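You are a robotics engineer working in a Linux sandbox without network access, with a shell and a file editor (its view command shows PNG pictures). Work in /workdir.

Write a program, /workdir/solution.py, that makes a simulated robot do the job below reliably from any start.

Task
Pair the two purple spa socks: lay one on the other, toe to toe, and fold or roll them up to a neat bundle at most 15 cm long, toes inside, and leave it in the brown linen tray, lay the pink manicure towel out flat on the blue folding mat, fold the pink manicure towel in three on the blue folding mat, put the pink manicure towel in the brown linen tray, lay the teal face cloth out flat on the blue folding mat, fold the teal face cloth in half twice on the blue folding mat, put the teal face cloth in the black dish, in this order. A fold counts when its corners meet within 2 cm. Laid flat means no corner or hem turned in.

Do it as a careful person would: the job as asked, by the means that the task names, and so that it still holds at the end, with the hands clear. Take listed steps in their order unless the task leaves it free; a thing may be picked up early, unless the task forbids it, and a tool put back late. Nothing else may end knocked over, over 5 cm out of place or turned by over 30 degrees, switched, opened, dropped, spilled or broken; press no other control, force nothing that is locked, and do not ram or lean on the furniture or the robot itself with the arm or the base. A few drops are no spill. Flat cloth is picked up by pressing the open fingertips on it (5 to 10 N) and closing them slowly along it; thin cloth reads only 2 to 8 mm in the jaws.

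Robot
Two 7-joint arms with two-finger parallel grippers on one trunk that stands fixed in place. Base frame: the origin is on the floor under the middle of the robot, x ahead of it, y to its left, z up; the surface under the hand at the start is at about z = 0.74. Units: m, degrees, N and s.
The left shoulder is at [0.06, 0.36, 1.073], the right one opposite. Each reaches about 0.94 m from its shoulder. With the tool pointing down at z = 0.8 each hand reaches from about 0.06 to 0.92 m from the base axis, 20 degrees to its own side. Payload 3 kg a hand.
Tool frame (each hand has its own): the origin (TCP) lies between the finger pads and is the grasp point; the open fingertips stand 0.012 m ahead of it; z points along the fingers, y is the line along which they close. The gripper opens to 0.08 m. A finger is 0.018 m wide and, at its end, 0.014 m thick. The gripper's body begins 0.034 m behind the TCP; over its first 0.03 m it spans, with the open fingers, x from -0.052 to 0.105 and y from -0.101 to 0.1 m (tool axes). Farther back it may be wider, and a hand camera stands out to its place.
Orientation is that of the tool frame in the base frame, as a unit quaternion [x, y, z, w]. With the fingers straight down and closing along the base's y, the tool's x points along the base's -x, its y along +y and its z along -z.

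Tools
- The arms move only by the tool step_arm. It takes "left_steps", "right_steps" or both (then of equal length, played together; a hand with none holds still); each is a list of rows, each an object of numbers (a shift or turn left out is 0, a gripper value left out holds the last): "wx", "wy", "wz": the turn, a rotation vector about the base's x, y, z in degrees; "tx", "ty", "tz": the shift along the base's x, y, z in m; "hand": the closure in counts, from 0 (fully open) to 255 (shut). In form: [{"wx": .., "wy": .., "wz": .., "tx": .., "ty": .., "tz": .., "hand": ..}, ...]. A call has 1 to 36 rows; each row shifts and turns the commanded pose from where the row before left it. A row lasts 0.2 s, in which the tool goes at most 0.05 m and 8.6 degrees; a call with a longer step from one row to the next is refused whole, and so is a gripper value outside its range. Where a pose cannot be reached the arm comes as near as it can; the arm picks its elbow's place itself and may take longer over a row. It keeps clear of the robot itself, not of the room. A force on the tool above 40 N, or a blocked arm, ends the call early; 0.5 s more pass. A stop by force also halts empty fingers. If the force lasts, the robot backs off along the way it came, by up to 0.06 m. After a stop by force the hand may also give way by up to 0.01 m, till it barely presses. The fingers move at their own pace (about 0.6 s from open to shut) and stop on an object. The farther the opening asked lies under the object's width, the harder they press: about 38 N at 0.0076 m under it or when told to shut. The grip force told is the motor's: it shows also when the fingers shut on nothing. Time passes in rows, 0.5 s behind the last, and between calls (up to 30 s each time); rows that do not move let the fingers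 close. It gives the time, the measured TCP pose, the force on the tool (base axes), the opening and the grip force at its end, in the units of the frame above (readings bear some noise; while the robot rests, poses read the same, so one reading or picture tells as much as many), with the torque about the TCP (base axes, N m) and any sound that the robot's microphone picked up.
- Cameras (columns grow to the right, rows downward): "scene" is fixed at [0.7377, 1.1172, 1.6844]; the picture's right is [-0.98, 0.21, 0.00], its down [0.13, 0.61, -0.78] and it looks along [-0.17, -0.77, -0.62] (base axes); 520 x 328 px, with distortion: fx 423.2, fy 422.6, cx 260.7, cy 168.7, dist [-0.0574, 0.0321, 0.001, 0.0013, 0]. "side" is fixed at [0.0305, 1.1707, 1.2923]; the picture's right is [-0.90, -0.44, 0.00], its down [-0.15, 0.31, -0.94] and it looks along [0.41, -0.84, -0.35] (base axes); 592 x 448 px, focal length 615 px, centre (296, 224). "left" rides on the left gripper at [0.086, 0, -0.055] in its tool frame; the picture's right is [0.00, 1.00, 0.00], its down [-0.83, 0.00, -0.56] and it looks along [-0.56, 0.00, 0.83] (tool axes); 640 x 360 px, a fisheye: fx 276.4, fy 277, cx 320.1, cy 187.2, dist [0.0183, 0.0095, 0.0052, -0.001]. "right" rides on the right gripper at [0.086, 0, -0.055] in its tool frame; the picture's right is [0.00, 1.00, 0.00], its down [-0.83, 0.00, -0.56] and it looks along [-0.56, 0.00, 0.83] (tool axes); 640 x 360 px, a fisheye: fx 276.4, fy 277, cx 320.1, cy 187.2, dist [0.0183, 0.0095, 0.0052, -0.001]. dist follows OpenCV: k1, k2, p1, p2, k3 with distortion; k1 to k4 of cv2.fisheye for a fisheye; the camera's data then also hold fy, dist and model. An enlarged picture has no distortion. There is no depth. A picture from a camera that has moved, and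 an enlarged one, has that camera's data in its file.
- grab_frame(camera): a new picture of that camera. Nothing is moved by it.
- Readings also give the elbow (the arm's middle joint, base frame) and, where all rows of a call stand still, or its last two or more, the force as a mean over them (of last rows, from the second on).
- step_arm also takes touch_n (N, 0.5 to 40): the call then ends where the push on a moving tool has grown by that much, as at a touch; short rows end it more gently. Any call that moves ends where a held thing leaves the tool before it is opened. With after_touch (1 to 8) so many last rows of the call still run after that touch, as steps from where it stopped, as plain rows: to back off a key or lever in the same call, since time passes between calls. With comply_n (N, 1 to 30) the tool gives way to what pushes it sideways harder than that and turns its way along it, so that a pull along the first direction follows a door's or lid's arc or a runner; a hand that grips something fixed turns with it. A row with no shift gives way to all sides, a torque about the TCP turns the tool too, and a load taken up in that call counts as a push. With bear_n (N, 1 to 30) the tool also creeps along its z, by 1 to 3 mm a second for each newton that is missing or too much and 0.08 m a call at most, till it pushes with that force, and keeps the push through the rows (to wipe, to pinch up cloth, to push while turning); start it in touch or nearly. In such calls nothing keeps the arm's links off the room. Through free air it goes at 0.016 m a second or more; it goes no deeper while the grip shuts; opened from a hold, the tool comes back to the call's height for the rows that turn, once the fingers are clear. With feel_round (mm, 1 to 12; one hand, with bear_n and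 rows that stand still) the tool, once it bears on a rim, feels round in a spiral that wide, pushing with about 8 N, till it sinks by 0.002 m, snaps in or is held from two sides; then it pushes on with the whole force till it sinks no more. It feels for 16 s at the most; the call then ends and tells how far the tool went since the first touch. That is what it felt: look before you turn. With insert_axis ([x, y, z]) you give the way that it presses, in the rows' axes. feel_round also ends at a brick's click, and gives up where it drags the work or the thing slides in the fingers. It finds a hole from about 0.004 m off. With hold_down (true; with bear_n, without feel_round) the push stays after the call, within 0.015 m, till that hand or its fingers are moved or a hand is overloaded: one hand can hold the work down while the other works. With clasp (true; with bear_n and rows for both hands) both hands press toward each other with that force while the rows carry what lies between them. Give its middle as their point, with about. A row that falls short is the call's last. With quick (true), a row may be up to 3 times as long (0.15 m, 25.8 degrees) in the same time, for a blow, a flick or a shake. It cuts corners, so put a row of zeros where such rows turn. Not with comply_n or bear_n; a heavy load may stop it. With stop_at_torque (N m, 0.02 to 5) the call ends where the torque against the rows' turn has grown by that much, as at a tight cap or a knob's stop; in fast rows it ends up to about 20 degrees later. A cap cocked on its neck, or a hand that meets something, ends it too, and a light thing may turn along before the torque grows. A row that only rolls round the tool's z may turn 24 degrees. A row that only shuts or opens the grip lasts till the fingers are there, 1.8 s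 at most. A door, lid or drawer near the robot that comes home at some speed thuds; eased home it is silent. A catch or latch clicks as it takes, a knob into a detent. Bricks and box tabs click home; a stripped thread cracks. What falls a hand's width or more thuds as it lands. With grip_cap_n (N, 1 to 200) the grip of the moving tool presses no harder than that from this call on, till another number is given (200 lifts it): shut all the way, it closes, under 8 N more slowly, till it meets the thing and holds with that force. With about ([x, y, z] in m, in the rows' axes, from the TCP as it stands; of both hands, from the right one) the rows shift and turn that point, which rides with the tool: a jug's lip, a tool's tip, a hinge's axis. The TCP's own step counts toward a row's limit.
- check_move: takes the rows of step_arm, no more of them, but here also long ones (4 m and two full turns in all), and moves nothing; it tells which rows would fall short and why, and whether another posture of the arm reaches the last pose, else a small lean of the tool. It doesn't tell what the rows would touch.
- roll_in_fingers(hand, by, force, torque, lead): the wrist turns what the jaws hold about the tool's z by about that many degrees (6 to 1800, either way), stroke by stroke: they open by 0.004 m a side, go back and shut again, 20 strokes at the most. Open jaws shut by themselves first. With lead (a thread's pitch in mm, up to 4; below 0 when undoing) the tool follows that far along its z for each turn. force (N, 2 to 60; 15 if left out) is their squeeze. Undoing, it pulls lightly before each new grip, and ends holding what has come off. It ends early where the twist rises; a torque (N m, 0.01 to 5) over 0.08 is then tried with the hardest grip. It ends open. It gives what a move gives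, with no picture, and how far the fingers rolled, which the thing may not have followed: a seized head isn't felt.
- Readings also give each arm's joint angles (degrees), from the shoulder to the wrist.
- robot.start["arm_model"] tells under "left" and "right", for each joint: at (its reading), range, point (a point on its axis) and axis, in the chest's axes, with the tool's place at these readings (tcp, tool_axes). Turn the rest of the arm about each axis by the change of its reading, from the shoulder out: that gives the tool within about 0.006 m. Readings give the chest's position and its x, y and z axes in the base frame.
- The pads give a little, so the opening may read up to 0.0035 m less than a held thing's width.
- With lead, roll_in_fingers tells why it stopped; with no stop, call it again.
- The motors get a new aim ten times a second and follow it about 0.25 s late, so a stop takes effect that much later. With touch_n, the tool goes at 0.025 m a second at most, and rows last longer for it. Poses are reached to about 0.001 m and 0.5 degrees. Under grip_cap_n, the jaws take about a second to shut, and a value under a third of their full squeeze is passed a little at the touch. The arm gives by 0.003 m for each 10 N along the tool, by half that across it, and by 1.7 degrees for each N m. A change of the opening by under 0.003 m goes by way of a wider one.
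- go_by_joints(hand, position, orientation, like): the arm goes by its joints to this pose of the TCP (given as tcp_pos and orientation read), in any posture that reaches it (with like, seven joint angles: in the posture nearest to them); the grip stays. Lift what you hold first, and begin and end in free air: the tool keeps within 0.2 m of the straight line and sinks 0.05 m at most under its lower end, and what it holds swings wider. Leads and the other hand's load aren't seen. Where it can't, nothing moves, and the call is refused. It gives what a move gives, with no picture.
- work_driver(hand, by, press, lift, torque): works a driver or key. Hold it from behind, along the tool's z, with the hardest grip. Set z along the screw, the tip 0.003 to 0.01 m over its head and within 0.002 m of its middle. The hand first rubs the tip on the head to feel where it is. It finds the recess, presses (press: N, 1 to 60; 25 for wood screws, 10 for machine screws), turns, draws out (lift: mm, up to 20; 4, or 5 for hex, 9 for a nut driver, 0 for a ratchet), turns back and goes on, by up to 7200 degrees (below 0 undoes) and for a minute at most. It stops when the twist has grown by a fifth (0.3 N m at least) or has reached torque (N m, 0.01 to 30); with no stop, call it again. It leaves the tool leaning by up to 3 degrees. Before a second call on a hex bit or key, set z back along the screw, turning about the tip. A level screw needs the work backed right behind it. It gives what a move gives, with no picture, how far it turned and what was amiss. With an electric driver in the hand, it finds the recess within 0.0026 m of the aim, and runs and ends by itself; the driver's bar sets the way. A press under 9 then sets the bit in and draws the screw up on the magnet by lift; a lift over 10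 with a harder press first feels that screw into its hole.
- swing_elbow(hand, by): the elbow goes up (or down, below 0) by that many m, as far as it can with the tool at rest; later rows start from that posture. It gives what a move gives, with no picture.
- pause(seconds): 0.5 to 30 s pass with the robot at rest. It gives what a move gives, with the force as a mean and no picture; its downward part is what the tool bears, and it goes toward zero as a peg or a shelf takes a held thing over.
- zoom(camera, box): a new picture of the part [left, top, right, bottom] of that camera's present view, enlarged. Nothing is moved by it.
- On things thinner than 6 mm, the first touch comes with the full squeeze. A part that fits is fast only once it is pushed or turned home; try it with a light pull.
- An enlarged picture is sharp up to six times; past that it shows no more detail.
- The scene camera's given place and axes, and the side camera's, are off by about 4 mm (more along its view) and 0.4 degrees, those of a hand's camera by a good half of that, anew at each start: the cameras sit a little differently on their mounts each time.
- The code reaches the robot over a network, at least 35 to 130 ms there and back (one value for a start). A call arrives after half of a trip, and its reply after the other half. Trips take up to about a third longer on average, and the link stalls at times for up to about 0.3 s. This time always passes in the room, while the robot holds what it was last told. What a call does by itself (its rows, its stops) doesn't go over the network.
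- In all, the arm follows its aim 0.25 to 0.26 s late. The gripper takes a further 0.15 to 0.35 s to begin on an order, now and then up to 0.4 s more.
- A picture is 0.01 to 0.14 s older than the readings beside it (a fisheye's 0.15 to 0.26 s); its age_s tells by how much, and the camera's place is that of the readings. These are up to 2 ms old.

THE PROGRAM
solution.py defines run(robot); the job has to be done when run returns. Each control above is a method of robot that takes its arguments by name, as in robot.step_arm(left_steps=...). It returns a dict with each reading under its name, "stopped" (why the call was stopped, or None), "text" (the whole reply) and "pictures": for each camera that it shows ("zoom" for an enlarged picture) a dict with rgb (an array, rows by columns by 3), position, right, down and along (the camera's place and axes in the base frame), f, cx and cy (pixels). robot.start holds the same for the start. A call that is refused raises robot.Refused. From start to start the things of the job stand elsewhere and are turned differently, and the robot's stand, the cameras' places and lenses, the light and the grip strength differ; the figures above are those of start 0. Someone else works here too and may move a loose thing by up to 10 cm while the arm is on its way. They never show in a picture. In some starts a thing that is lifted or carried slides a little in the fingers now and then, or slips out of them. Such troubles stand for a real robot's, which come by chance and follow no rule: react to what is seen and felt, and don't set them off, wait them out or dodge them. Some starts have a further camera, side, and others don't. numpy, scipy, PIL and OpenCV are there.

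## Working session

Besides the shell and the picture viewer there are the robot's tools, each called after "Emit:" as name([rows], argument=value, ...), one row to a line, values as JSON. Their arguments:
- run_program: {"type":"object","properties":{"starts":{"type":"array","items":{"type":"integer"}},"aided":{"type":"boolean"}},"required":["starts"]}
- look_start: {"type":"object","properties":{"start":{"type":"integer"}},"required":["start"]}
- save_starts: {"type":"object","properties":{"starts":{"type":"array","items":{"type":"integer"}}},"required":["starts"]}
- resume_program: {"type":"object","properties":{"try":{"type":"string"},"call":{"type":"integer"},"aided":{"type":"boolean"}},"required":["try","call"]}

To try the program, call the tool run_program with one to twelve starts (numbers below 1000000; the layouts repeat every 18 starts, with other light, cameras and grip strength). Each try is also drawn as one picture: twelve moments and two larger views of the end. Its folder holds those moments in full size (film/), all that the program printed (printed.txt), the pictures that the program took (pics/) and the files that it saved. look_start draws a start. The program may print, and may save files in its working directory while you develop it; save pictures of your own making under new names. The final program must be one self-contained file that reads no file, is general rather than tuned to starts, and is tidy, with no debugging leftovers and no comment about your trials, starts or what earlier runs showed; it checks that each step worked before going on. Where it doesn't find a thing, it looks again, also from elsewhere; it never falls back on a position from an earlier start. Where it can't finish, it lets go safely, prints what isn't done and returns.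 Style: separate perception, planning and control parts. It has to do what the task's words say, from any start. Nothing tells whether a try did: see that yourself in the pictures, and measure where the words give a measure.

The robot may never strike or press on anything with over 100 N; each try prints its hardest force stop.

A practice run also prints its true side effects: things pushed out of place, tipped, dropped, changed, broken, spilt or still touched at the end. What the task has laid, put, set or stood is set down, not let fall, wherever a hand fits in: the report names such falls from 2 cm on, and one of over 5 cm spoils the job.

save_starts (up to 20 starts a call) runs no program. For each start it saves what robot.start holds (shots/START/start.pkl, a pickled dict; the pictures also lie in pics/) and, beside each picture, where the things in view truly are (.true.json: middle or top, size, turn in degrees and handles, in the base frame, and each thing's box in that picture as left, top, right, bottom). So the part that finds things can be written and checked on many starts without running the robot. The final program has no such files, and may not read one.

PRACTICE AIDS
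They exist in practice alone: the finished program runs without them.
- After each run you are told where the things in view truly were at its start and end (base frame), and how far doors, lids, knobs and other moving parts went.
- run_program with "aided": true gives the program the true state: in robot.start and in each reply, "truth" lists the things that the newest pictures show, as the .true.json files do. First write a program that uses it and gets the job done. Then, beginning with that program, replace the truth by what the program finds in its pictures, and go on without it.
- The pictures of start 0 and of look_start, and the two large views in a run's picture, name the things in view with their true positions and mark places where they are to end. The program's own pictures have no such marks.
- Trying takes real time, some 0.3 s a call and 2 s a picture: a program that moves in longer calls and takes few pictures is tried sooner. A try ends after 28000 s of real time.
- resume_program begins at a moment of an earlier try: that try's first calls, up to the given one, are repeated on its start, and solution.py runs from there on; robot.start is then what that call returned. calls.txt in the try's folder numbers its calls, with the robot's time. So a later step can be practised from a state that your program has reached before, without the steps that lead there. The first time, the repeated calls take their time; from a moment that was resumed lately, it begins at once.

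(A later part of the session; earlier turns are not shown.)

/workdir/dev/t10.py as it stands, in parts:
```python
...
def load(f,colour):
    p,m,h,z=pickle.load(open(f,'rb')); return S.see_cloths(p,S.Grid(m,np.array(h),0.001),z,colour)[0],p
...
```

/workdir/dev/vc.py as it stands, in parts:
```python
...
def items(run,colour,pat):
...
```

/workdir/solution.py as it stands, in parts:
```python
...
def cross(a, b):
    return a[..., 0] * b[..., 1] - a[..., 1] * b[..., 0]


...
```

View /tmp/judge/seq107.png

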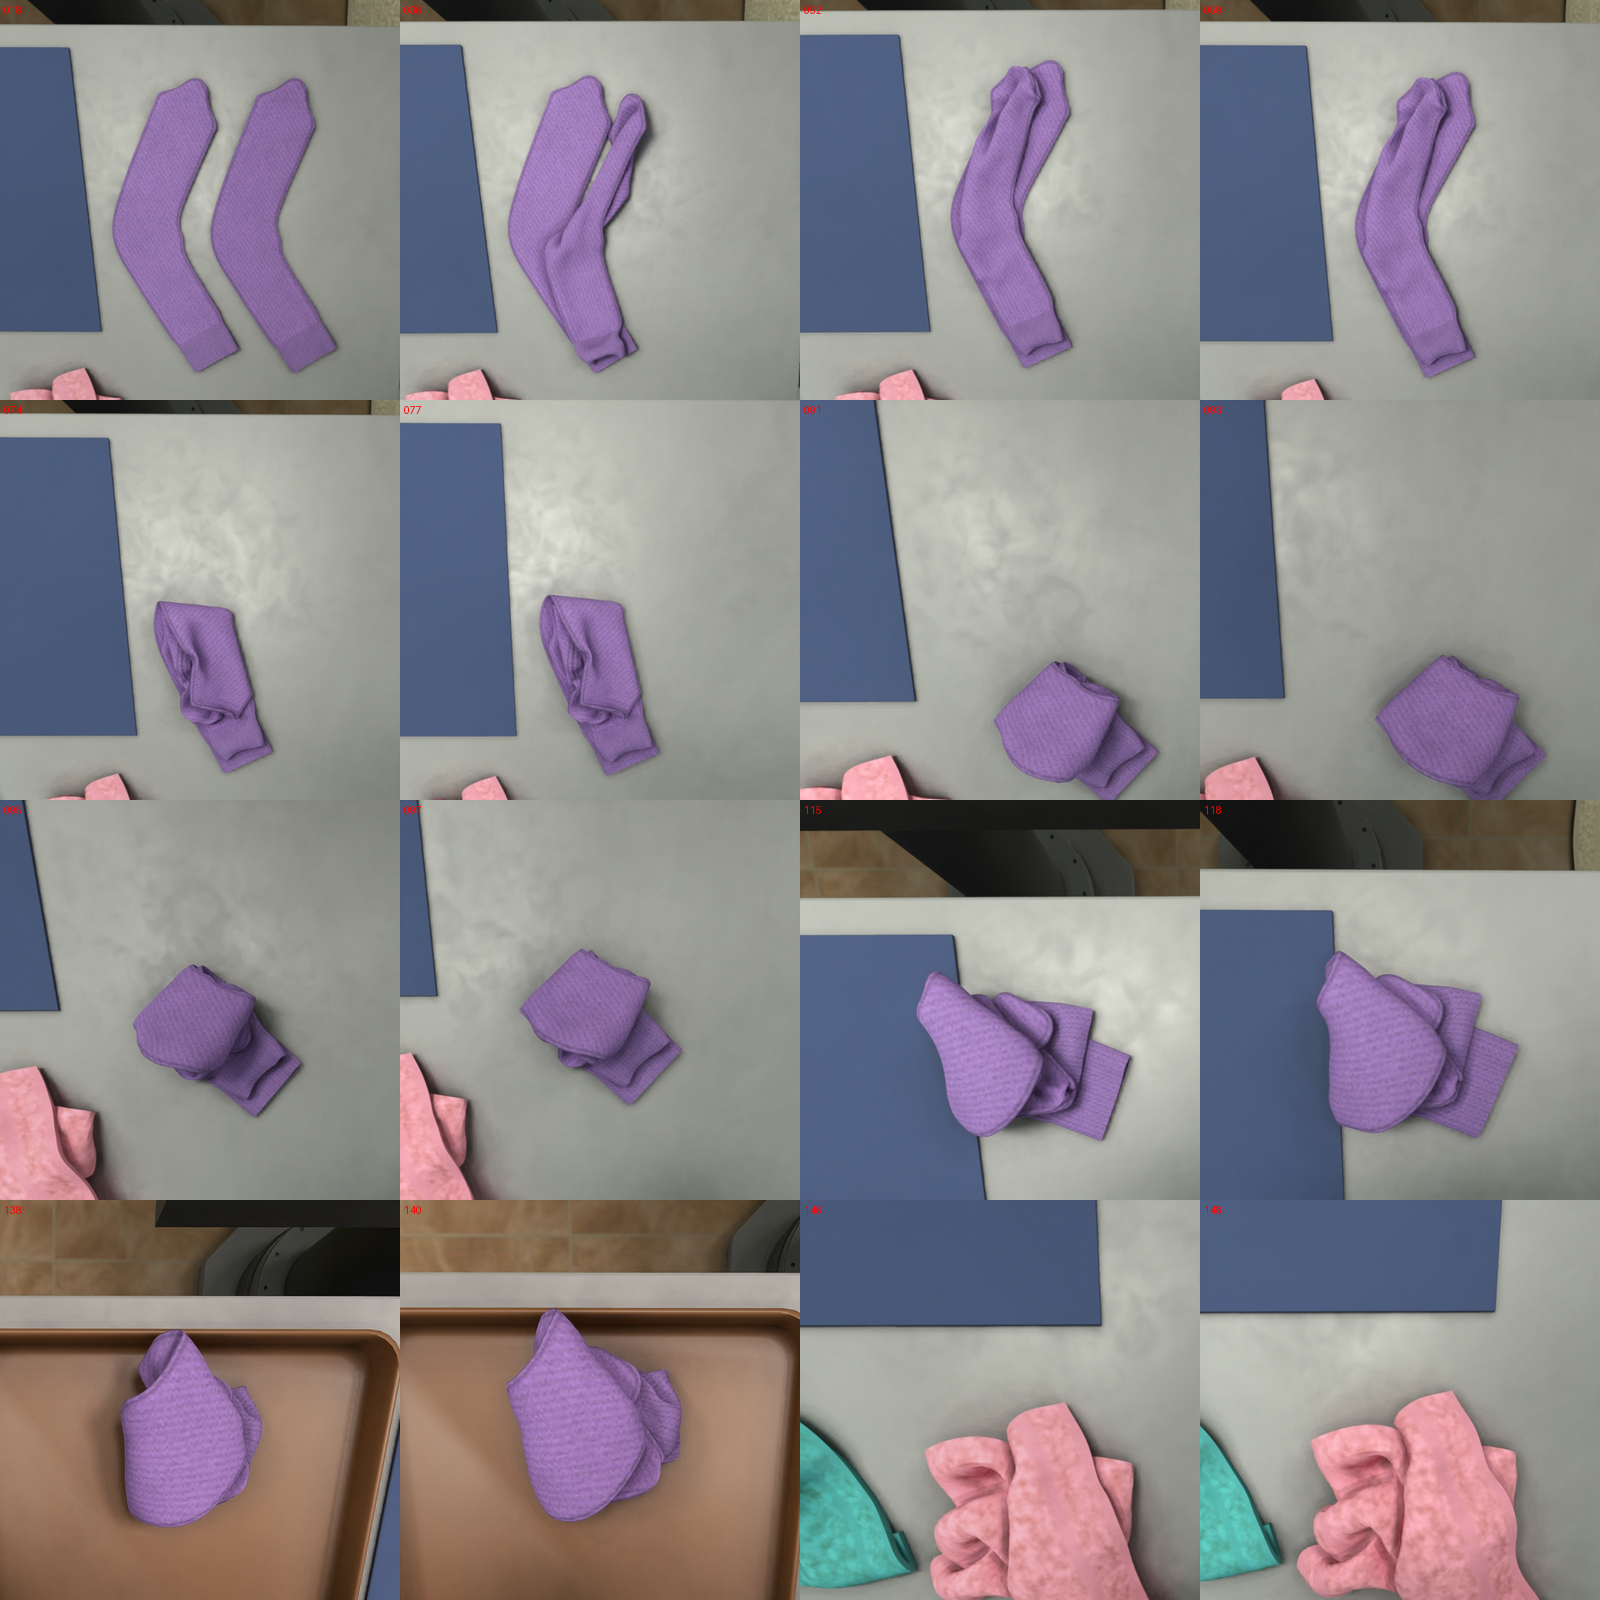

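View /tmp/judge/c108.png

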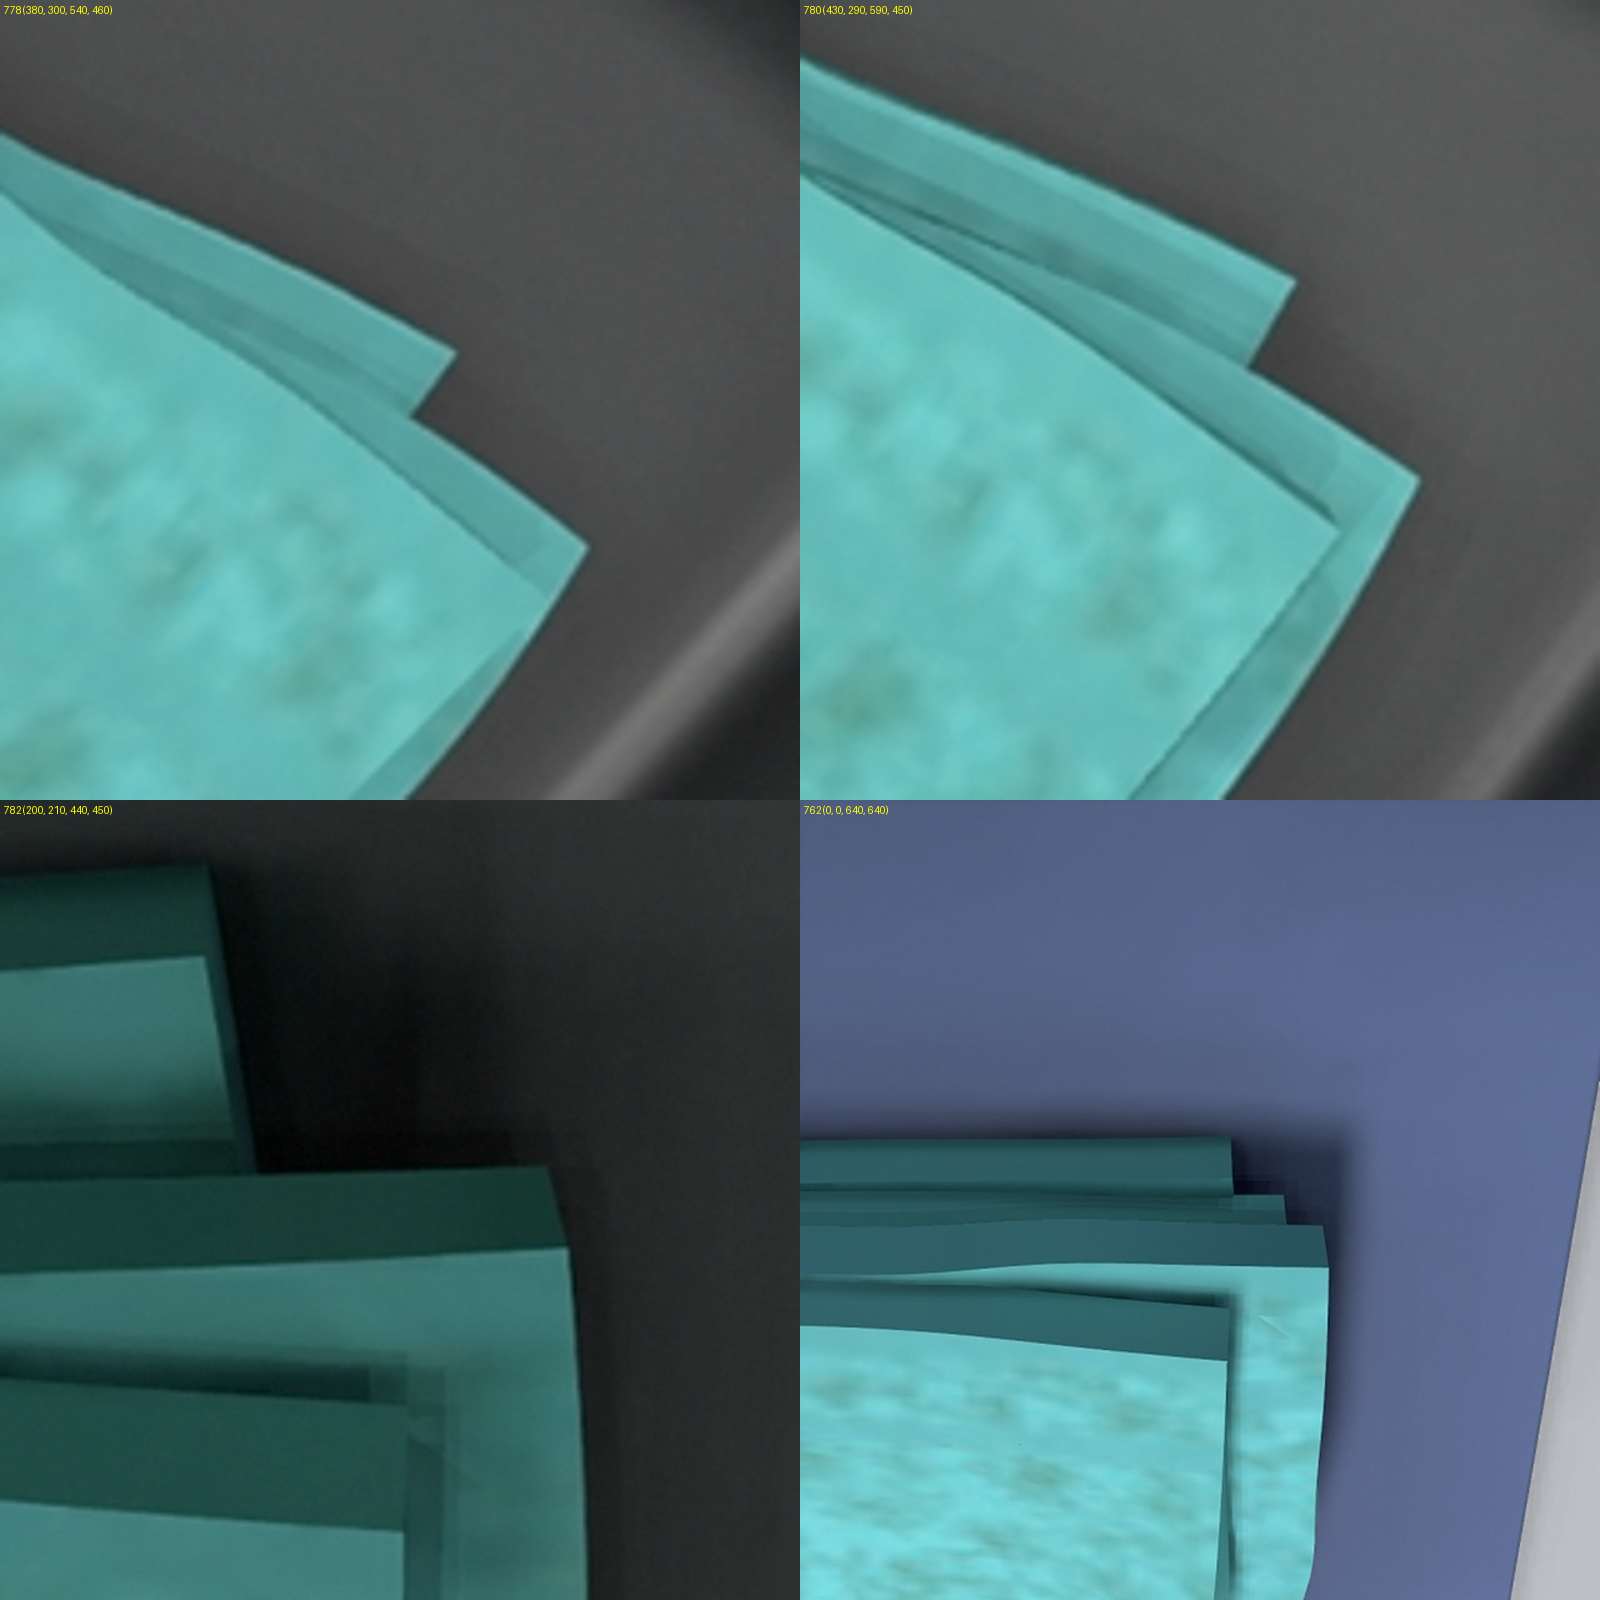

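```bash
cd /workdir; cat > /tmp/judge/t.py <<'E'
import json,numpy as np
def ray(n,u,v):
    c=json.load(open(f'runs/026_start108/pics/{n}_zoom.json'))
    d=np.array(c['along'])+np.array(c['right'])*(u-c['cx'])/c['f']+np.array(c['down'])*(v-c['cy'])/c['f']
    return np.array(c['position']),d/np.linalg.norm(d)
def tri(rs):
    A=sum(np.eye(3)-np.outer(d,d) for p,d in rs);b=sum((np.eye(3)-np.outer(d,d))@p for p,d in rs)
    x=np.linalg.solve(A,b);return x,[round(1000*np.linalg.norm(np.cross(x-p,d)),1) for p,d in rs]
P={'A':((457,352),(1297,282),(204,957)),'B':((589,547),(1420,481),(568,1248)),'C':((548,597),(1339,533),(403,1531))}
X={}
for k,(a,b,c) in P.items():
    X[k],r=tri([ray('778',380+a[0]/5,300+a[1]/5),ray('780',430+(b[0]-800)/5,290+b[1]/5),ray('782',200+c[0]*.3,210+(c[1]-800)*.3)])
    print(k,X[k].round(4),r)
for a,b in ('AB','AC','BC'): print(a,b,'xy',np.linalg.norm((X[a]-X[b])[:2]).round(4),'3d',np.linalg.norm(X[a]-X[b]).round(4))
E
python3 /tmp/judge/t.py; grep -n "^def \|^class " solution.py | sed -n 1,200p
```

```text
A [ 0.7695 -0.2961  0.7517] [np.float64(0.7), np.float64(0.3), np.float64(0.7)]
B [ 0.7833 -0.2865  0.7614] [np.float64(0.6), np.float64(0.4), np.float64(0.6)]
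C [ 0.785  -0.2953  0.7711] [np.float64(0.7), np.float64(0.5), np.float64(0.7)]
A B xy 0.0168 3d 0.0193
A C xy 0.0155 3d 0.0248
B C xy 0.0089 3d 0.0132
33:def unit(v):
38:def dist(a, b):
42:def scatter(points):
48:def heading(v):
52:def direction(angle):
56:def perp(v):
60:def turned(v, angle):
64:def cross(a, b):
68:def wrap(angle, middle=0.0, period=360.0):
72:def at(xy, z):
88:def project(picture, points):
110:def clear_of_fingers(picture, points, wide_open):
117:class Grid:
148:def rectify(picture, grid, z, wide_open=True):
158:def colour_mask(rgb, colour, leniency=1.0):
171:def disc(radius):
175:def blobs(mask, grid, least_area):
184:class Shape:
233:def resample(loop, step):
243:class Thing:
273:def is_whole(shape, seen):
278:def on_table(grid, mat):
286:def cloth_mask(rgb, but=None):
291:def rigid_outlines(mask, cover):
304:def find_thing(picture, thing, mat):
319:def displacement(picture, thing, points, mat):
339:def camera_offset(pictures, grid):
359:def is_washed_out(picture, mat):
366:def grain(rgb, mask):
375:class Cloth:
437:def stereo_heights(grid, z, eyes, patterns, levels):
457:def see_cloths(pictures, grid, z, colour):
469:class Corner:
483:def fit_line(points):
490:def meet(p, u, q, v):
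494:def turn_between(a, b):
498:def find_corners(cloth):
525:class Outline:
548:def gap_to_side(points, a, b):
553:def fit_outline(shape):
572:def is_flat(cloth, linen):
580:def lies_square(shape, linen, mat):
586:def stair_gap(picture, colour, corner, outward, facing):
605:class Weave:
649:class Sock:
683:def fit_sock(shape):
711:def part_beside(shapes, base):
719:def overhang(shape, base):
725:def covers(shapes, base):
730:def lie_together(shapes, base):
736:def ends_along(cloth, way):
742:def loose_end(shape, away_from):
752:def cuff_towards(shape, way):
781:class Pose:
827:def interpolate(paths, step, turn=8.2):
843:def rest_pose(hand, busy=None):
849:def stretch(hand, pose):
857:def within_reach(hand, pose, low_roll=14.0):
876:def can_reach(hand, pose):
880:def clears_wall(pose, mat):
886:def hover(poses, height=0.06):
890:def view_poses(hand, target, height, baseline=0.10):
901:def slant_pose(hand, target, facing, mat):
911:def nearer_hand(xy):
915:def yaw_for_closing(hand, closing, turn=0.0):
921:class Grip:
967:def corner_grip(cloth, corner, outward, opening):
981:def hem_grips(cloth, a, b):
988:def top_grip(cloth, place, outward):
994:def top_grips(cloth, shape, chance):
999:def unfurling_grips(cloth, corners, chance):
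1008:def hem_pulls(outline, way, by):
1015:def trail(end, way, hang, surface, drag=0.03):
1023:def fold_arc(hand, start, end):
1030:def outward_lean(yaw, span):
1035:def hand_pair(middle, span, yaw, way=X, roll=0.0):
1042:def single_options(grip):
1048:def pair_options(first, second):
1062:def pinched(grips, poses):
1069:def by_hand(stages):
1074:def sock_swing(hand, start, end, anchor, bulge):
1086:def rate_corner(corner):
1091:def rate_hems(shape, corners, linen):
1113:def place_on_mat(mat, linen):
1119:def laying_options(linen, place, middle, yaw, span, side, bite):
1137:class Fold:
1218:class Tow:
1269:def sock_hand(place, mat):
1274:def lies_handy(sock, mat):
1279:def sock_grips(cloth, shape, other, chance):
1293:def sock_lane(hand, mat, other):
1302:def tray_halves(tray):
1308:def bundle_grip(cloth, spine):
1316:def bundle_route(grip, tray, mat):
1326:def bundle_landing(place, way, yaw):
1335:class Unfinished(Exception):
1339:def closure(opening):
1343:def shift_row(shift):
1347:def rows_along(poses, most_turn=8.55):
1357:class Arms:
1562:class Eyes:
1708:class Task:
1808:class SockTask(Task):
1993:class LinenTask(Task):
2193:def do_job(arms, eyes, socks, linens):
2207:def run(robot):
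```

View /tmp/judge/sockB.png

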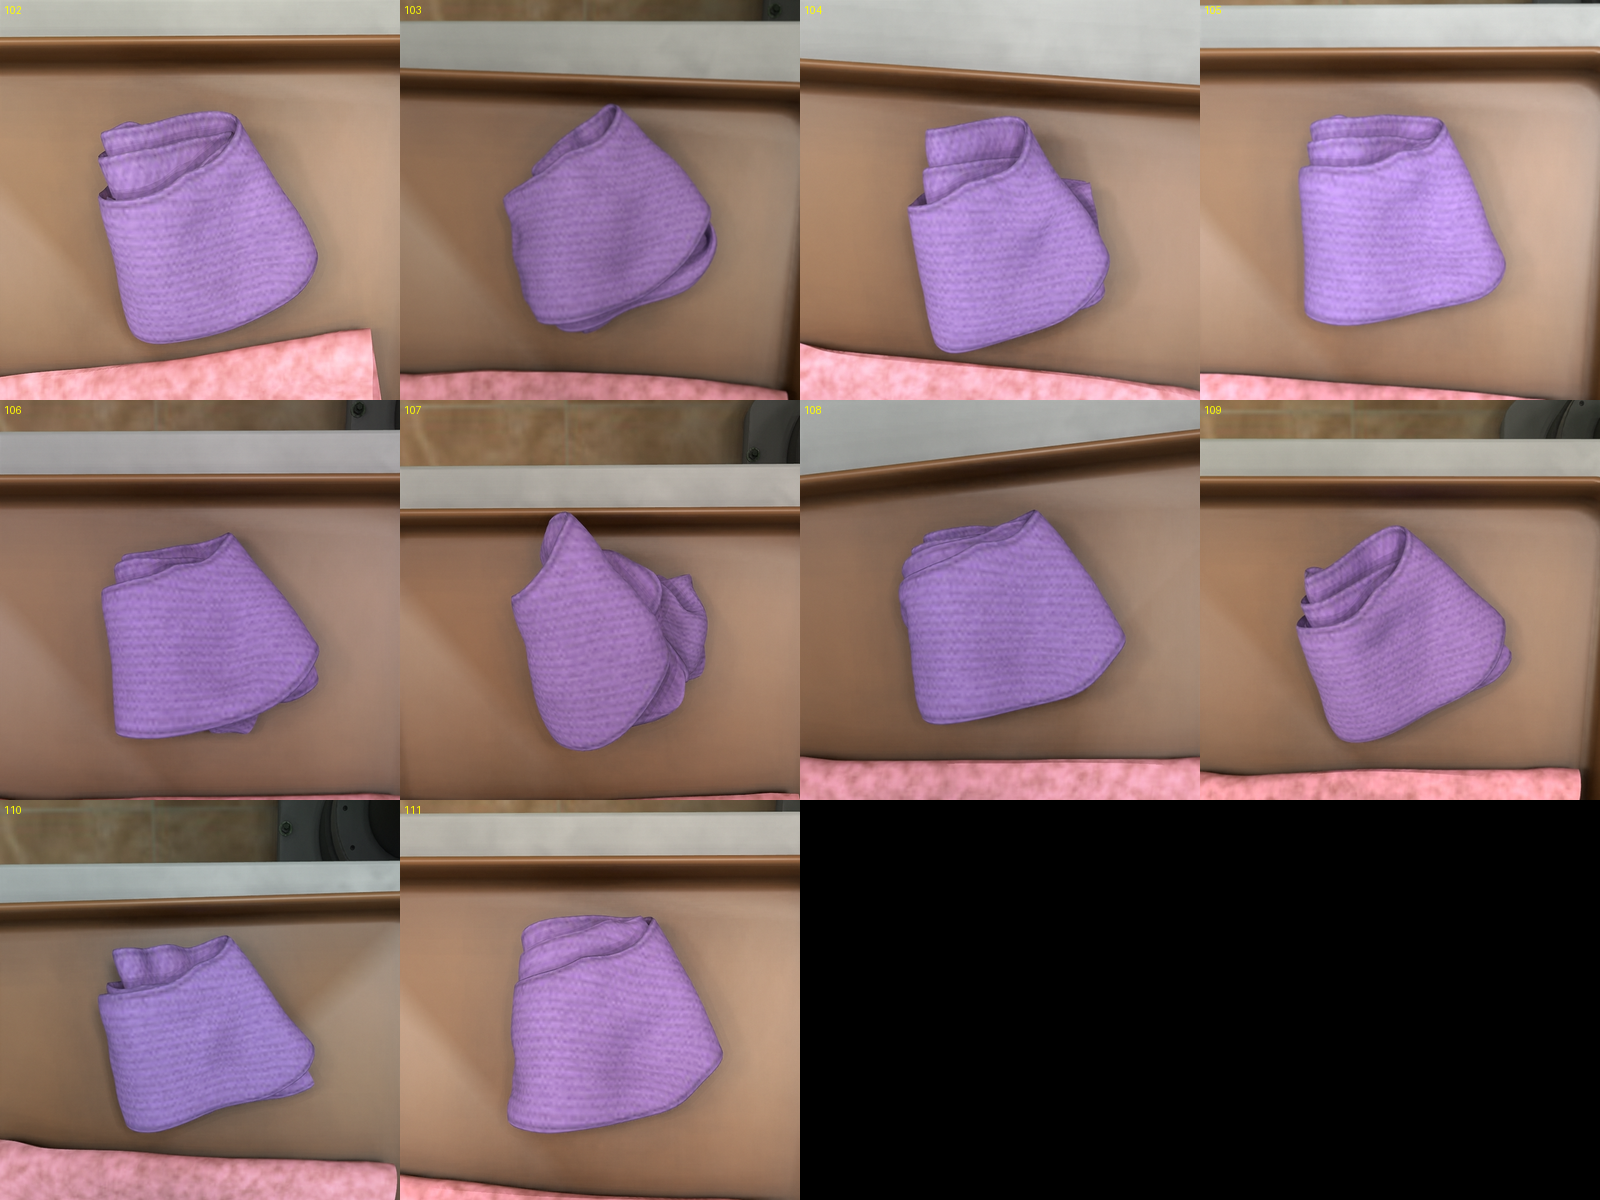

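```bash
cd /workdir; for s in 102 103 104 105 106 107 108 109 110 111; do echo "== $s"; grep -v "^Done\|the flap lies\|the corners lie\|the socks are" runs/026_start$s/printed.txt | sort | uniq -c; done; head -5 runs/026_start104/calls.txt | cut -c1-300; grep -il "slip\|left the\|thud" runs/026_start*/calls.txt
```

```text
== 102
      1 The job is done.
      1 To be done again: fold the teal face cloth
      1 To be done again: lay the teal face cloth out flat
== 103
      1 The job is done.
== 104
      1 The job is done.
      3 To be done again: fold the teal face cloth
      7 To be done again: lay the teal face cloth out flat
== 105
      1 The job is done.
      2 To be done again: fold the teal face cloth
      2 To be done again: lay the teal face cloth out flat
== 106
      1 The job is done.
      1 To be done again: fold the pink manicure towel
      3 To be done again: fold the teal face cloth
      2 To be done again: lay the pink manicure towel out flat
      4 To be done again: lay the teal face cloth out flat
== 107
      1 The job is done.
      2 To be done again: lay the pink manicure towel out flat
== 108
      1 The job is done.
      2 To be done again: fold the teal face cloth
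      2 To be done again: lay the teal face cloth out flat
== 109
      1 The job is done.
== 110
      1 The job is done.
      1 To be done again: fold the teal face cloth
      1 To be done again: lay the pink manicure towel out flat
      1 To be done again: lay the teal face cloth out flat
== 111
      1 The job is done.
      2 To be done again: lay the teal face cloth out flat
1 2.4 s step_arm
2 2.5 s grab_frame
3 4.2 s step_arm
4 4.3 s zoom
5 6.1 s step_arm
```

```bash
cd /workdir; for d in $(ls -d runs/0{1,2}* | tail -60); do n=$(wc -l < $d/calls.txt 2>/dev/null); echo "$d calls=$n last=$(tail -1 $d/calls.txt | cut -c1-40) sol=$(stat -c %y $d/solution.py | cut -c12-19) first=$(stat -c %y $d/pics/* | sort | head -1 | cut -c12-19) end=$(stat -c %y $d/printed.txt | cut -c12-19)"; done; ls -la --time-style=full-iso dev_0* -d
```

```text
runs/020_start86 calls=702 last=702 1147.5 s step_arm sol=04:38:32 first= end=04:38:34
runs/020_start87 calls=563 last=563 995.3 s step_arm sol=04:38:22 first= end=04:38:23
runs/021_start72 calls=292 last=292 450.7 s step_arm sol=06:16:30 first= end=06:16:31
runs/021_start73 calls=338 last=338 534.5 s step_arm sol=06:16:28 first= end=06:16:30
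runs/021_start74 calls=472 last=472 639.6 s step_arm sol=06:16:26 first= end=06:16:27
runs/021_start77 calls=259 last=259 393.2 s step_arm sol=06:16:29 first= end=06:16:30
runs/021_start78 calls=357 last=357 645.9 s step_arm sol=06:17:17 first= end=06:17:19
runs/021_start80 calls=356 last=356 622.3 s step_arm sol=06:15:44 first= end=06:15:45
runs/021_start81 calls=228 last=228 325.9 s step_arm sol=06:17:18 first= end=06:17:20
runs/021_start83 calls=366 last=366 617.0 s step_arm sol=06:15:43 first= end=06:15:44
runs/021_start85 calls=341 last=341 578.0 s step_arm sol=06:15:45 first= end=06:15:46
runs/021_start86 calls=274 last=274 431.9 s step_arm sol=06:17:15 first= end=06:17:16
runs/021_start87 calls=292 last=292 445.8 s step_arm sol=06:17:17 first= end=06:17:18
runs/021_start88 calls=362 last=362 600.1 s step_arm sol=06:15:44 first= end=06:15:46
runs/022_start100 calls=610 last=610 1035.2 s step_arm sol=07:51:03 first= end=08:43:33
runs/022_start101 calls=486 last=486 799.2 s step_arm sol=07:50:20 first= end=08:35:52
runs/022_start90 calls=848 last=848 1440.1 s step_arm sol=07:51:35 first= end=09:07:37
runs/022_start91 calls=438 last=438 724.1 s step_arm sol=07:50:58 first= end=08:32:33
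runs/022_start92 calls=418 last=418 701.2 s step_arm sol=07:50:20 first= end=08:32:18
runs/022_start93 calls=460 last=460 802.9 s step_arm sol=07:50:17 first= end=08:40:05
runs/022_start94 calls=479 last=479 802.9 s step_arm sol=07:51:40 first= end=08:34:25
runs/022_start95 calls=575 last=575 1007.2 s step_arm sol=07:51:02 first= end=08:45:51
runs/022_start96 calls=1643 last=1643 2899.0 s step_arm sol=07:51:02 first= end=10:03:43
runs/022_start97 calls=1307 last=1307 2195.0 s step_arm sol=07:50:20 first= end=09:35:07
runs/022_start98 calls=760 last=760 1310.8 s step_arm sol=07:51:38 first= end=08:58:21
runs/022_start99 calls=739 last=739 1359.7 s step_arm sol=07:51:38 first= end=08:54:27
runs/024_start100 calls=868 last=868 1431.5 s step_arm sol=12:23:26 first=00:00:00 end=13:30:32
runs/024_start101 calls=694 last=694 1127.5 s step_arm sol=12:21:57 first=00:00:00 end=13:24:04
runs/024_start90 calls=622 last=622 1071.9 s step_arm sol=12:23:22 first=00:00:00 end=13:26:32
runs/024_start91 calls=753 last=753 1244.5 s step_arm sol=12:22:38 first=00:00:00 end=13:28:40
runs/024_start92 calls=788 last=788 1253.1 s step_arm sol=12:21:58 first=00:00:00 end=13:29:39
runs/024_start93 calls=767 last=767 1312.7 s step_arm sol=12:22:38 first=00:00:00 end=13:34:26
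runs/024_start94 calls=726 last=726 1188.3 s step_arm sol=12:22:39 first=00:00:00 end=13:25:21
runs/024_start95 calls=713 last=713 1234.8 s step_arm sol=12:23:26 first=00:00:00 end=13:25:35
runs/024_start96 calls=621 last=621 1090.3 s step_arm sol=12:22:00 first=00:00:00 end=13:22:41
runs/024_start97 calls=780 last=780 1306.2 s step_arm sol=12:21:57 first=00:00:00 end=13:33:50
runs/024_start98 calls=869 last=869 1407.3 s step_arm sol=12:23:23 first=00:00:00 end=13:27:13
runs/024_start99 calls=743 last=743 1270.1 s step_arm sol=12:22:40 first=00:00:00 end=13:23:42
runs/025_start100 calls=562 last=562 917.0 s step_arm sol=13:47:08 first=00:00:00 end=14:23:37
runs/025_start101 calls=441 last=441 701.8 s step_arm sol=13:47:04 first=00:00:00 end=14:17:14
runs/025_start90 calls=514 last=514 865.9 s step_arm sol=13:46:29 first=00:00:00 end=14:15:26
runs/025_start91 calls=535 last=535 872.5 s step_arm sol=13:47:48 first=00:00:00 end=14:24:06
runs/025_start92 calls=401 last=401 684.7 s step_arm sol=13:47:06 first=00:00:00 end=14:16:45
runs/025_start93 calls=487 last=487 833.5 s step_arm sol=13:46:31 first=00:00:00 end=14:23:09
runs/025_start94 calls=541 last=541 851.1 s step_arm sol=13:46:30 first=00:00:00 end=14:22:18
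runs/025_start95 calls=550 last=550 937.2 s step_arm sol=13:47:44 first=00:00:00 end=14:26:38
runs/025_start96 calls=424 last=424 714.6 s step_arm sol=13:47:47 first=00:00:00 end=14:19:04
runs/025_start97 calls=566 last=566 896.0 s step_arm sol=13:46:29 first=00:00:00 end=14:24:20
runs/025_start98 calls=588 last=588 935.5 s step_arm sol=13:47:48 first=00:00:00 end=14:26:17
runs/025_start99 calls=455 last=455 766.7 s step_arm sol=13:47:06 first=00:00:00 end=14:21:00
runs/026_start102 calls=617 last=617 1021.3 s step_arm sol=14:36:37 first=00:00:00 end=15:27:22
runs/026_start103 calls=501 last=501 875.0 s step_arm sol=14:35:48 first=00:00:00 end=15:18:44
runs/026_start104 calls=1617 last=1617 2754.9 s step_arm sol=14:35:50 first=00:00:00 end=16:23:14
runs/026_start105 calls=950 last=950 1560.1 s step_arm sol=14:35:10 first=00:00:00 end=15:49:34
runs/026_start106 calls=1219 last=1219 2034.3 s step_arm sol=14:35:10 first=00:00:00 end=16:01:05
runs/026_start107 calls=696 last=696 1164.8 s step_arm sol=14:35:55 first=00:00:00 end=15:31:00
runs/026_start108 calls=733 last=733 1205.6 s step_arm sol=14:35:10 first=00:00:00 end=15:31:20
runs/026_start109 calls=445 last=445 752.8 s step_arm sol=14:36:27 first=00:00:00 end=15:17:25
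runs/026_start110 calls=1011 last=1011 1621.9 s step_arm sol=14:35:45 first=00:00:00 end=15:42:40
runs/026_start111 calls=1019 last=1019 1723.5 s step_arm sol=14:35:09 first=00:00:00 end=15:50:33
drwxr-xr-x 2 agent agent 4096 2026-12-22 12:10:13.664499787 +0000 dev_015
drwxr-xr-x 2 agent agent 4096 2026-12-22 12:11:42.684503041 +0000 dev_017
drwxr-xr-x 2 agent agent 4096 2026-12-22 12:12:23.248504524 +0000 dev_018
drwxr-xr-x 2 agent agent 4096 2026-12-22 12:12:57.460505774 +0000 dev_019
drwxr-xr-x 2 agent agent 4096 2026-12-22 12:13:26.124506822 +0000 dev_020
drwxr-xr-x 2 agent agent 4096 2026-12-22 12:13:54.580507862 +0000 dev_022
drwxr-xr-x 2 agent agent 4096 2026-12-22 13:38:51.438425979 +0000 dev_024
drwxr-xr-x 2 agent agent 4096 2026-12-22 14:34:00.599968157 +0000 dev_026stat: cannot statx 'runs/020_start86/pics/*': No such file or directory
stat: cannot statx 'runs/020_start87/pics/*': No such file or directory
stat: cannot statx 'runs/021_start72/pics/*': No such file or directory
stat: cannot statx 'runs/021_start73/pics/*': No such file or directory
stat: cannot statx 'runs/021_start74/pics/*': No such file or directory
stat: cannot statx 'runs/021_start77/pics/*': No such file or directory
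stat: cannot statx 'runs/021_start78/pics/*': No such file or directory
stat: cannot statx 'runs/021_start80/pics/*': No such file or directory
stat: cannot statx 'runs/021_start81/pics/*': No such file or directory
stat: cannot statx 'runs/021_start83/pics/*': No such file or directory
stat: cannot statx 'runs/021_start85/pics/*': No such file or directory
stat: cannot statx 'runs/021_start86/pics/*': No such file or directory
stat: cannot statx 'runs/021_start87/pics/*': No such file or directory
stat: cannot statx 'runs/021_start88/pics/*': No such file or directory
stat: cannot statx 'runs/022_start100/pics/*': No such file or directory
stat: cannot statx 'runs/022_start101/pics/*': No such file or directory
stat: cannot statx 'runs/022_start90/pics/*': No such file or directory
stat: cannot statx 'runs/022_start91/pics/*': No such file or directory
stat: cannot statx 'runs/022_start92/pics/*': No such file or directory
stat: cannot statx 'runs/022_start93/pics/*': No such file or directory
stat: cannot statx 'runs/022_start94/pics/*': No such file or directory
stat: cannot statx 'runs/022_start95/pics/*': No such file or directory
stat: cannot statx 'runs/022_start96/pics/*': No such file or directory
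stat: cannot statx 'runs/022_start97/pics/*': No such file or directory
stat: cannot statx 'runs/022_start98/pics/*': No such file or directory
stat: cannot statx 'runs/022_start99/pics/*': No such file or directory
```

```bash
cd /workdir; sed -n 886,910p solution.py; sed -n 1357,1420p solution.py; sed -n 1562,1706p solution.py; sed -n 2190,2230p solution.py
```

```text
def hover(poses, height=0.06):
    return {hand: within_reach(hand, pose.raised(height)) for hand, pose in poses.items()}


def view_poses(hand, target, height, baseline=0.10):
    """Two poses side by side from which a hand's camera looks down on a place past its fingers."""
    for back in np.arange(0, 0.5, 0.02):
        tilted = Pose(np.zeros(3), 0.0, np.degrees(np.arctan2(back, height)) - 22)
        camera = at(target - X * back, TABLE_Z + height) - tilted.rotation.apply(CAMERA_IN_TOOL)
        poses = [replace(tilted, position=camera + [0, y * SIDE[hand], 0]) for y in (baseline, 0)]
        if all(stretch(hand, pose) <= LONGEST_STRETCH for pose in poses):
            break
    return poses


def slant_pose(hand, target, facing, mat):
    """A pose from which a hand's camera looks slantwise at a place from the side facing, or None. Off the mat
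    the look is steeper, to get over a container's rim."""
    upright = Pose(np.zeros(3), float(np.clip(heading(-facing), YAW_MIDDLE[hand] - 150, YAW_MIDDLE[hand] + 150)))
    camera = at(target + facing * (0.18 if mat.clearance(target) > -0.02 else 0.125), MAT_Z + 0.136)
    poses = (within_reach(hand, upright.shifted(camera - upright.rotation.apply(CAMERA_IN_TOOL) - [nearer, 0, 0]))
             for nearer in np.arange(0, 0.085, 0.005))
    return next((pose for pose in poses if can_reach(hand, pose) and clears_wall(pose, mat)), None)


class Arms:
    """Moves the two hands through poses and works their grippers."""

    def __init__(self, robot):
        self.robot = robot
        self.state = dict(robot.start)
        self.home_joints = {hand: list(robot.start[hand + "_joint angles"]) for hand in HANDS}

    def position(self, hand):
        return np.array(self.state[hand + "_tcp_pos"], float)

    def rotation(self, hand):
        return Rotation.from_quat(self.state[hand + "_orientation"])

    def opening(self, hand):
        return self.state[hand + "_opening"]

    def push(self, hand):
        return self.state[hand + "_wrist_force"][2]

    def holds(self, hand):
        return 0.0009 < self.opening(hand) < 0.045 and self.state[hand + "_grip_force"] > 2

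    def span(self):
        return dist(self.position("left"), self.position("right"))

    def pose(self, hand):
        """The pose that the arm is told to hold: where it is, less what it gives under a push."""
        give = 0.0003 * self.push(hand) if self.push(hand) > 2.5 else 0.0
        return Pose.of(self.position(hand) - [0, 0, give], self.rotation(hand), hand)

    def elbow_lean(self, hand):
        """How far the elbow is to the side of the upright plane through shoulder and wrist."""
        wrist = self.position(hand) - self.rotation(hand).apply([0, 0, 0.207]) - SHOULDER[hand]
        return abs(cross(unit(wrist[:2]), (self.state[hand + "_elbow"] - SHOULDER[hand])[:2]))

    def _step(self, rows, **options):
        reply = self.robot.step_arm(**{hand + "_steps": r for hand, r in rows.items()}, **options)
        self.state.update(reply)
        return not reply["stopped"]

    def _from_here(self, paths):
        return {hand: [self.pose(hand)] + (path if isinstance(path, list) else [path]) for hand, path in paths.items()}

    def can_follow(self, paths):
        """Whether the arms would get through these poses."""
        paths = self._from_here(paths)
        rows = {hand + "_steps": rows_along([paths[hand][0]] + track, 180)
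                for hand, track in interpolate(paths, 0.12, 30).items()}
        try:
            reply = self.robot.check_move(**rows)
        except self.robot.Refused:
            return False
        return not any("would fall short" in key for key in reply)

    def move(self, paths, speed=0.24, opening=None, settle=0, within=0.01, **options):
        """Take each hand through its poses, in step with the other; True if all arrive."""
        paths = self._from_here(paths)
        rows = {hand: rows_along([paths[hand][0]] + track) + [{}] * settle
                for hand, track in interpolate(paths, speed * ROW_TIME).items()}
        for hand, width in (opening or {}).items():
            rows[hand][0]["hand"] = closure(width)
        for first in range(0, len(next(iter(rows.values()))), MOST_ROWS):
            if not self._step({hand: r[first:first + MOST_ROWS] for hand, r in rows.items()}, **options):
class Eyes:
    """Takes the hands' cameras to the things and remembers where they were seen."""

    SEARCH = [np.array(place) for place in ((0.45, -0.2), (0.75, -0.2), (0.5, 0.35), (0.75, 0.2), (0.45, -0.5),
                                            (0.75, -0.5), (0.35, 0.1), (0.75, 0.5))]

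    def __init__(self, robot, arms):
        self.robot, self.arms = robot, arms
        self.lenses = {}
        self.offsets = dict.fromkeys(HANDS, 0.0)
        self.dazzled = set()    # the hands whose cameras have washed a cloth out
        self.windows = {}       # for each thing the middle and the half size of the place to look at
        self.fixtures = {}      # the outlines of the mat, the tray and the dish

    @property
    def mat(self):
        return self.fixtures.get(MAT)

    @property
    def containers(self):
        return [shape for thing, shape in self.fixtures.items() if thing is not MAT]

    def _picture(self, hand, box=None):
        if box is None:
            picture = self.lenses[hand] = self.robot.grab_frame(camera=hand)["pictures"][hand]
        else:
            reply = self.robot.zoom(camera=hand, box=box)
            picture = reply["pictures"]["zoom"]
        return dict(picture, position=picture["position"] - picture["along"] * self.offsets[hand] / picture["along"][2])

    def _close_picture(self, hand, points):
        """An enlarged picture from a hand's camera that takes in these points."""
        position, rotation = self.arms.position(hand), self.arms.rotation(hand)
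        axes = rotation.apply(CAMERA_AXES_IN_TOOL)
        lens = dict(self.lenses.get(hand) or self._picture(hand), position=position + rotation.apply(CAMERA_IN_TOOL),
                    right=axes[0], down=axes[1], along=axes[2])
        u, v = project(lens, points)
        rows, cols = lens["rgb"].shape[:2]
        return self._picture(hand, [int(np.clip(u.min(), 0, cols - 40)), int(np.clip(v.min(), 0, rows - 40)),
                                    int(np.clip(u.max(), 40, cols)), int(np.clip(v.max(), 40, rows))])

    def _go_and_look(self, hand, pose):
        self.arms.travel({hand: pose}, opening={hand: FULL_OPENING}, settle=3)

    def _lookout(self, place):
        """The hand that is to look at a place: the other one if the nearer one's camera is too bright."""
        hand = nearer_hand(place + Y * 0.22)
        return OTHER[hand] if self.dazzled == {hand} and self.mat.clearance(place) > 0 else hand

    def _look_at(self, hand, middle, half, z):
        """Look down on a part of the table from two places. A wide picture is less bright than an enlarged one."""
        grid = Grid(middle, half, 0.001)
        border = grid.points(z)[::20, ::20].reshape(-1, 3)
        poses = view_poses(hand, middle, float(np.clip(max(half[0] / 0.46, half[1] / 0.7), 0.28, 0.5)))
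        pictures = []
        for pose in poses:
            self._go_and_look(hand, pose)
            pictures.insert(0, self._picture(hand) if self.dazzled == set(HANDS) else self._close_picture(hand, border))
        self.arms.straighten()
        return grid, pictures

    def expect(self, thing, points, margin=0.05):
        """Note that a thing should now lie around these points."""
        low, high = np.min(points, 0), np.max(points, 0)
        self.windows[thing] = (low + high) / 2, np.minimum((high - low) / 2 + margin, [0.23, 0.34])

    def locate(self, thing):
        """Find a thing in a wide picture from above: where it was last seen, or else all over the table."""
        places = ([self.windows[thing][0]] if thing in self.windows else []) + self.SEARCH
        recentred = 0
        while places:
            place = places.pop(0)
            hand = nearer_hand(place)
            self._go_and_look(hand, view_poses(hand, place, 0.48)[1])
            picture, shapes = self._picture(hand), []
            for other in THINGS:
                if other is not thing and other in self.windows:
                    continue
                found = find_thing(picture, other, self.mat)[:2 if other is SOCKS else 1]
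                if len(found) == 2 and dist(found[0].middle, found[1].middle) > 0.6:    # too far apart for one view
                    found = [min(found, key=lambda shape: shape.middle[1])]
                if found and (other is MAT or self.mat is not None):
                    if other.rigid:
                        self.fixtures[other] = found[0]
                    self.expect(other, np.vstack([shape.box for shape in found]), 0.06)
                    shapes = found if other is thing else shapes
            if shapes and thing.rigid and dist(shapes[0].centre, place) > 0.2 and recentred < 2:
                places.insert(0, shapes[0].centre)
                recentred += 1
            elif shapes:
                return shapes[0]
        raise Unfinished("the " + thing.name + " could not be found")

    def find_mat(self):
        """Find the mat, and use it to tell how high the hands' cameras really are."""
        self.locate(MAT)
        for hand in reversed(HANDS):
            grid, pictures = self._look_at(hand, self.mat.centre, np.array([0.2, 0.29]), MAT_Z)
            self.offsets[hand] += camera_offset(pictures, grid)

    def watch(self, thing):
        """The cloths of a thing seen from close by, the largest first."""
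        cloths = []
        for attempt in range(5):
            if thing not in self.windows or (attempt and not cloths):
                self.locate(thing)
            hand = self._lookout(self.windows[thing][0])
            grid, pictures = self._look_at(hand, *self.windows[thing], thing.z)
            if hand not in self.dazzled and any(is_washed_out(picture, self.mat) for picture in pictures):
                self.dazzled.add(hand)
                return self.watch(thing)
            cloths = see_cloths(pictures, grid, thing.z, thing.colour)
            whole = all(cloth.whole for cloth in cloths)
            if cloths:
                self.expect(thing, np.vstack([cloth.shape.outline for cloth in cloths]), 0.045 if whole else 0.09)
                if (whole and cloths[0].is_measured) or attempt == 4:
                    return cloths
        raise Unfinished("the " + thing.name + " could not be seen")

    def gap_under(self, thing, corner, outward, facing):
        """Look at the corner of a stack from the side facing: how far its lowest layer is from the one that juts
        farthest outward, as far as that shows."""
        hand = nearer_hand(corner + Y * 0.1)
        pose = slant_pose(hand, corner, facing, self.mat)
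        if pose is None:
            return 0.0
        self._go_and_look(hand, pose)
        around = [at(corner + facing * a + outward * b, MAT_Z + 0.011) for a in (-0.035, 0.035) for b in (-0.04, 0.04)]
        picture = self._close_picture(hand, np.array(around))
        return stair_gap(picture, thing.colour, corner, outward, facing)

    def shift_of(self, hand, thing, points):
        """How far a thing has been moved, as a hand just above it sees it."""
        picture = self._picture(hand)
        shift = displacement(picture, thing, points, self.mat)
        return shift


# ======================================================================== the job

LONGEST_BUNDLE = 0.148
CORNERS_MEET = 0.019
PATIENCE = 10000            # seconds after which the job is given up
TIME_TO_REFOLD = 700        # with less time left, a cloth is not taken out of its container again

        return arms.pose(hand).yaw - start.yaw


def do_job(arms, eyes, socks, linens):
    """Do the parts of the job in their order. The linen can be done without the socks, but
    a cloth that is left on the mat is in the way of the next one."""
    eyes.find_mat()
    try:
        socks.perform()
    except Unfinished as trouble:
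        print("Left the socks:", trouble)
    for linen in linens:
        linen.perform()
    if socks.steps_done == len(socks.steps) and not socks.still_holds():
        socks.reach(1)


def run(robot):
    arms = Arms(robot)
    eyes = Eyes(robot, arms)
    socks = SockTask(arms, eyes)
    linens = [LinenTask(arms, eyes, TOWEL, TOWEL_FOLDS, TOWEL_TOW),
              LinenTask(arms, eyes, FACE_CLOTH, FACE_CLOTH_FOLDS, FACE_CLOTH_TOW)]
    try:
        do_job(arms, eyes, socks, linens)
    except Exception as trouble:    # whatever it is, the hands have to let go and get clear
        print("Stopped:", trouble)
    arms.finish()
    left = [step for task in [socks] + linens for step in task.steps[task.steps_done:]]
    print("Not done: " + "; ".join(left) + "." if left else "The job is done.")
```

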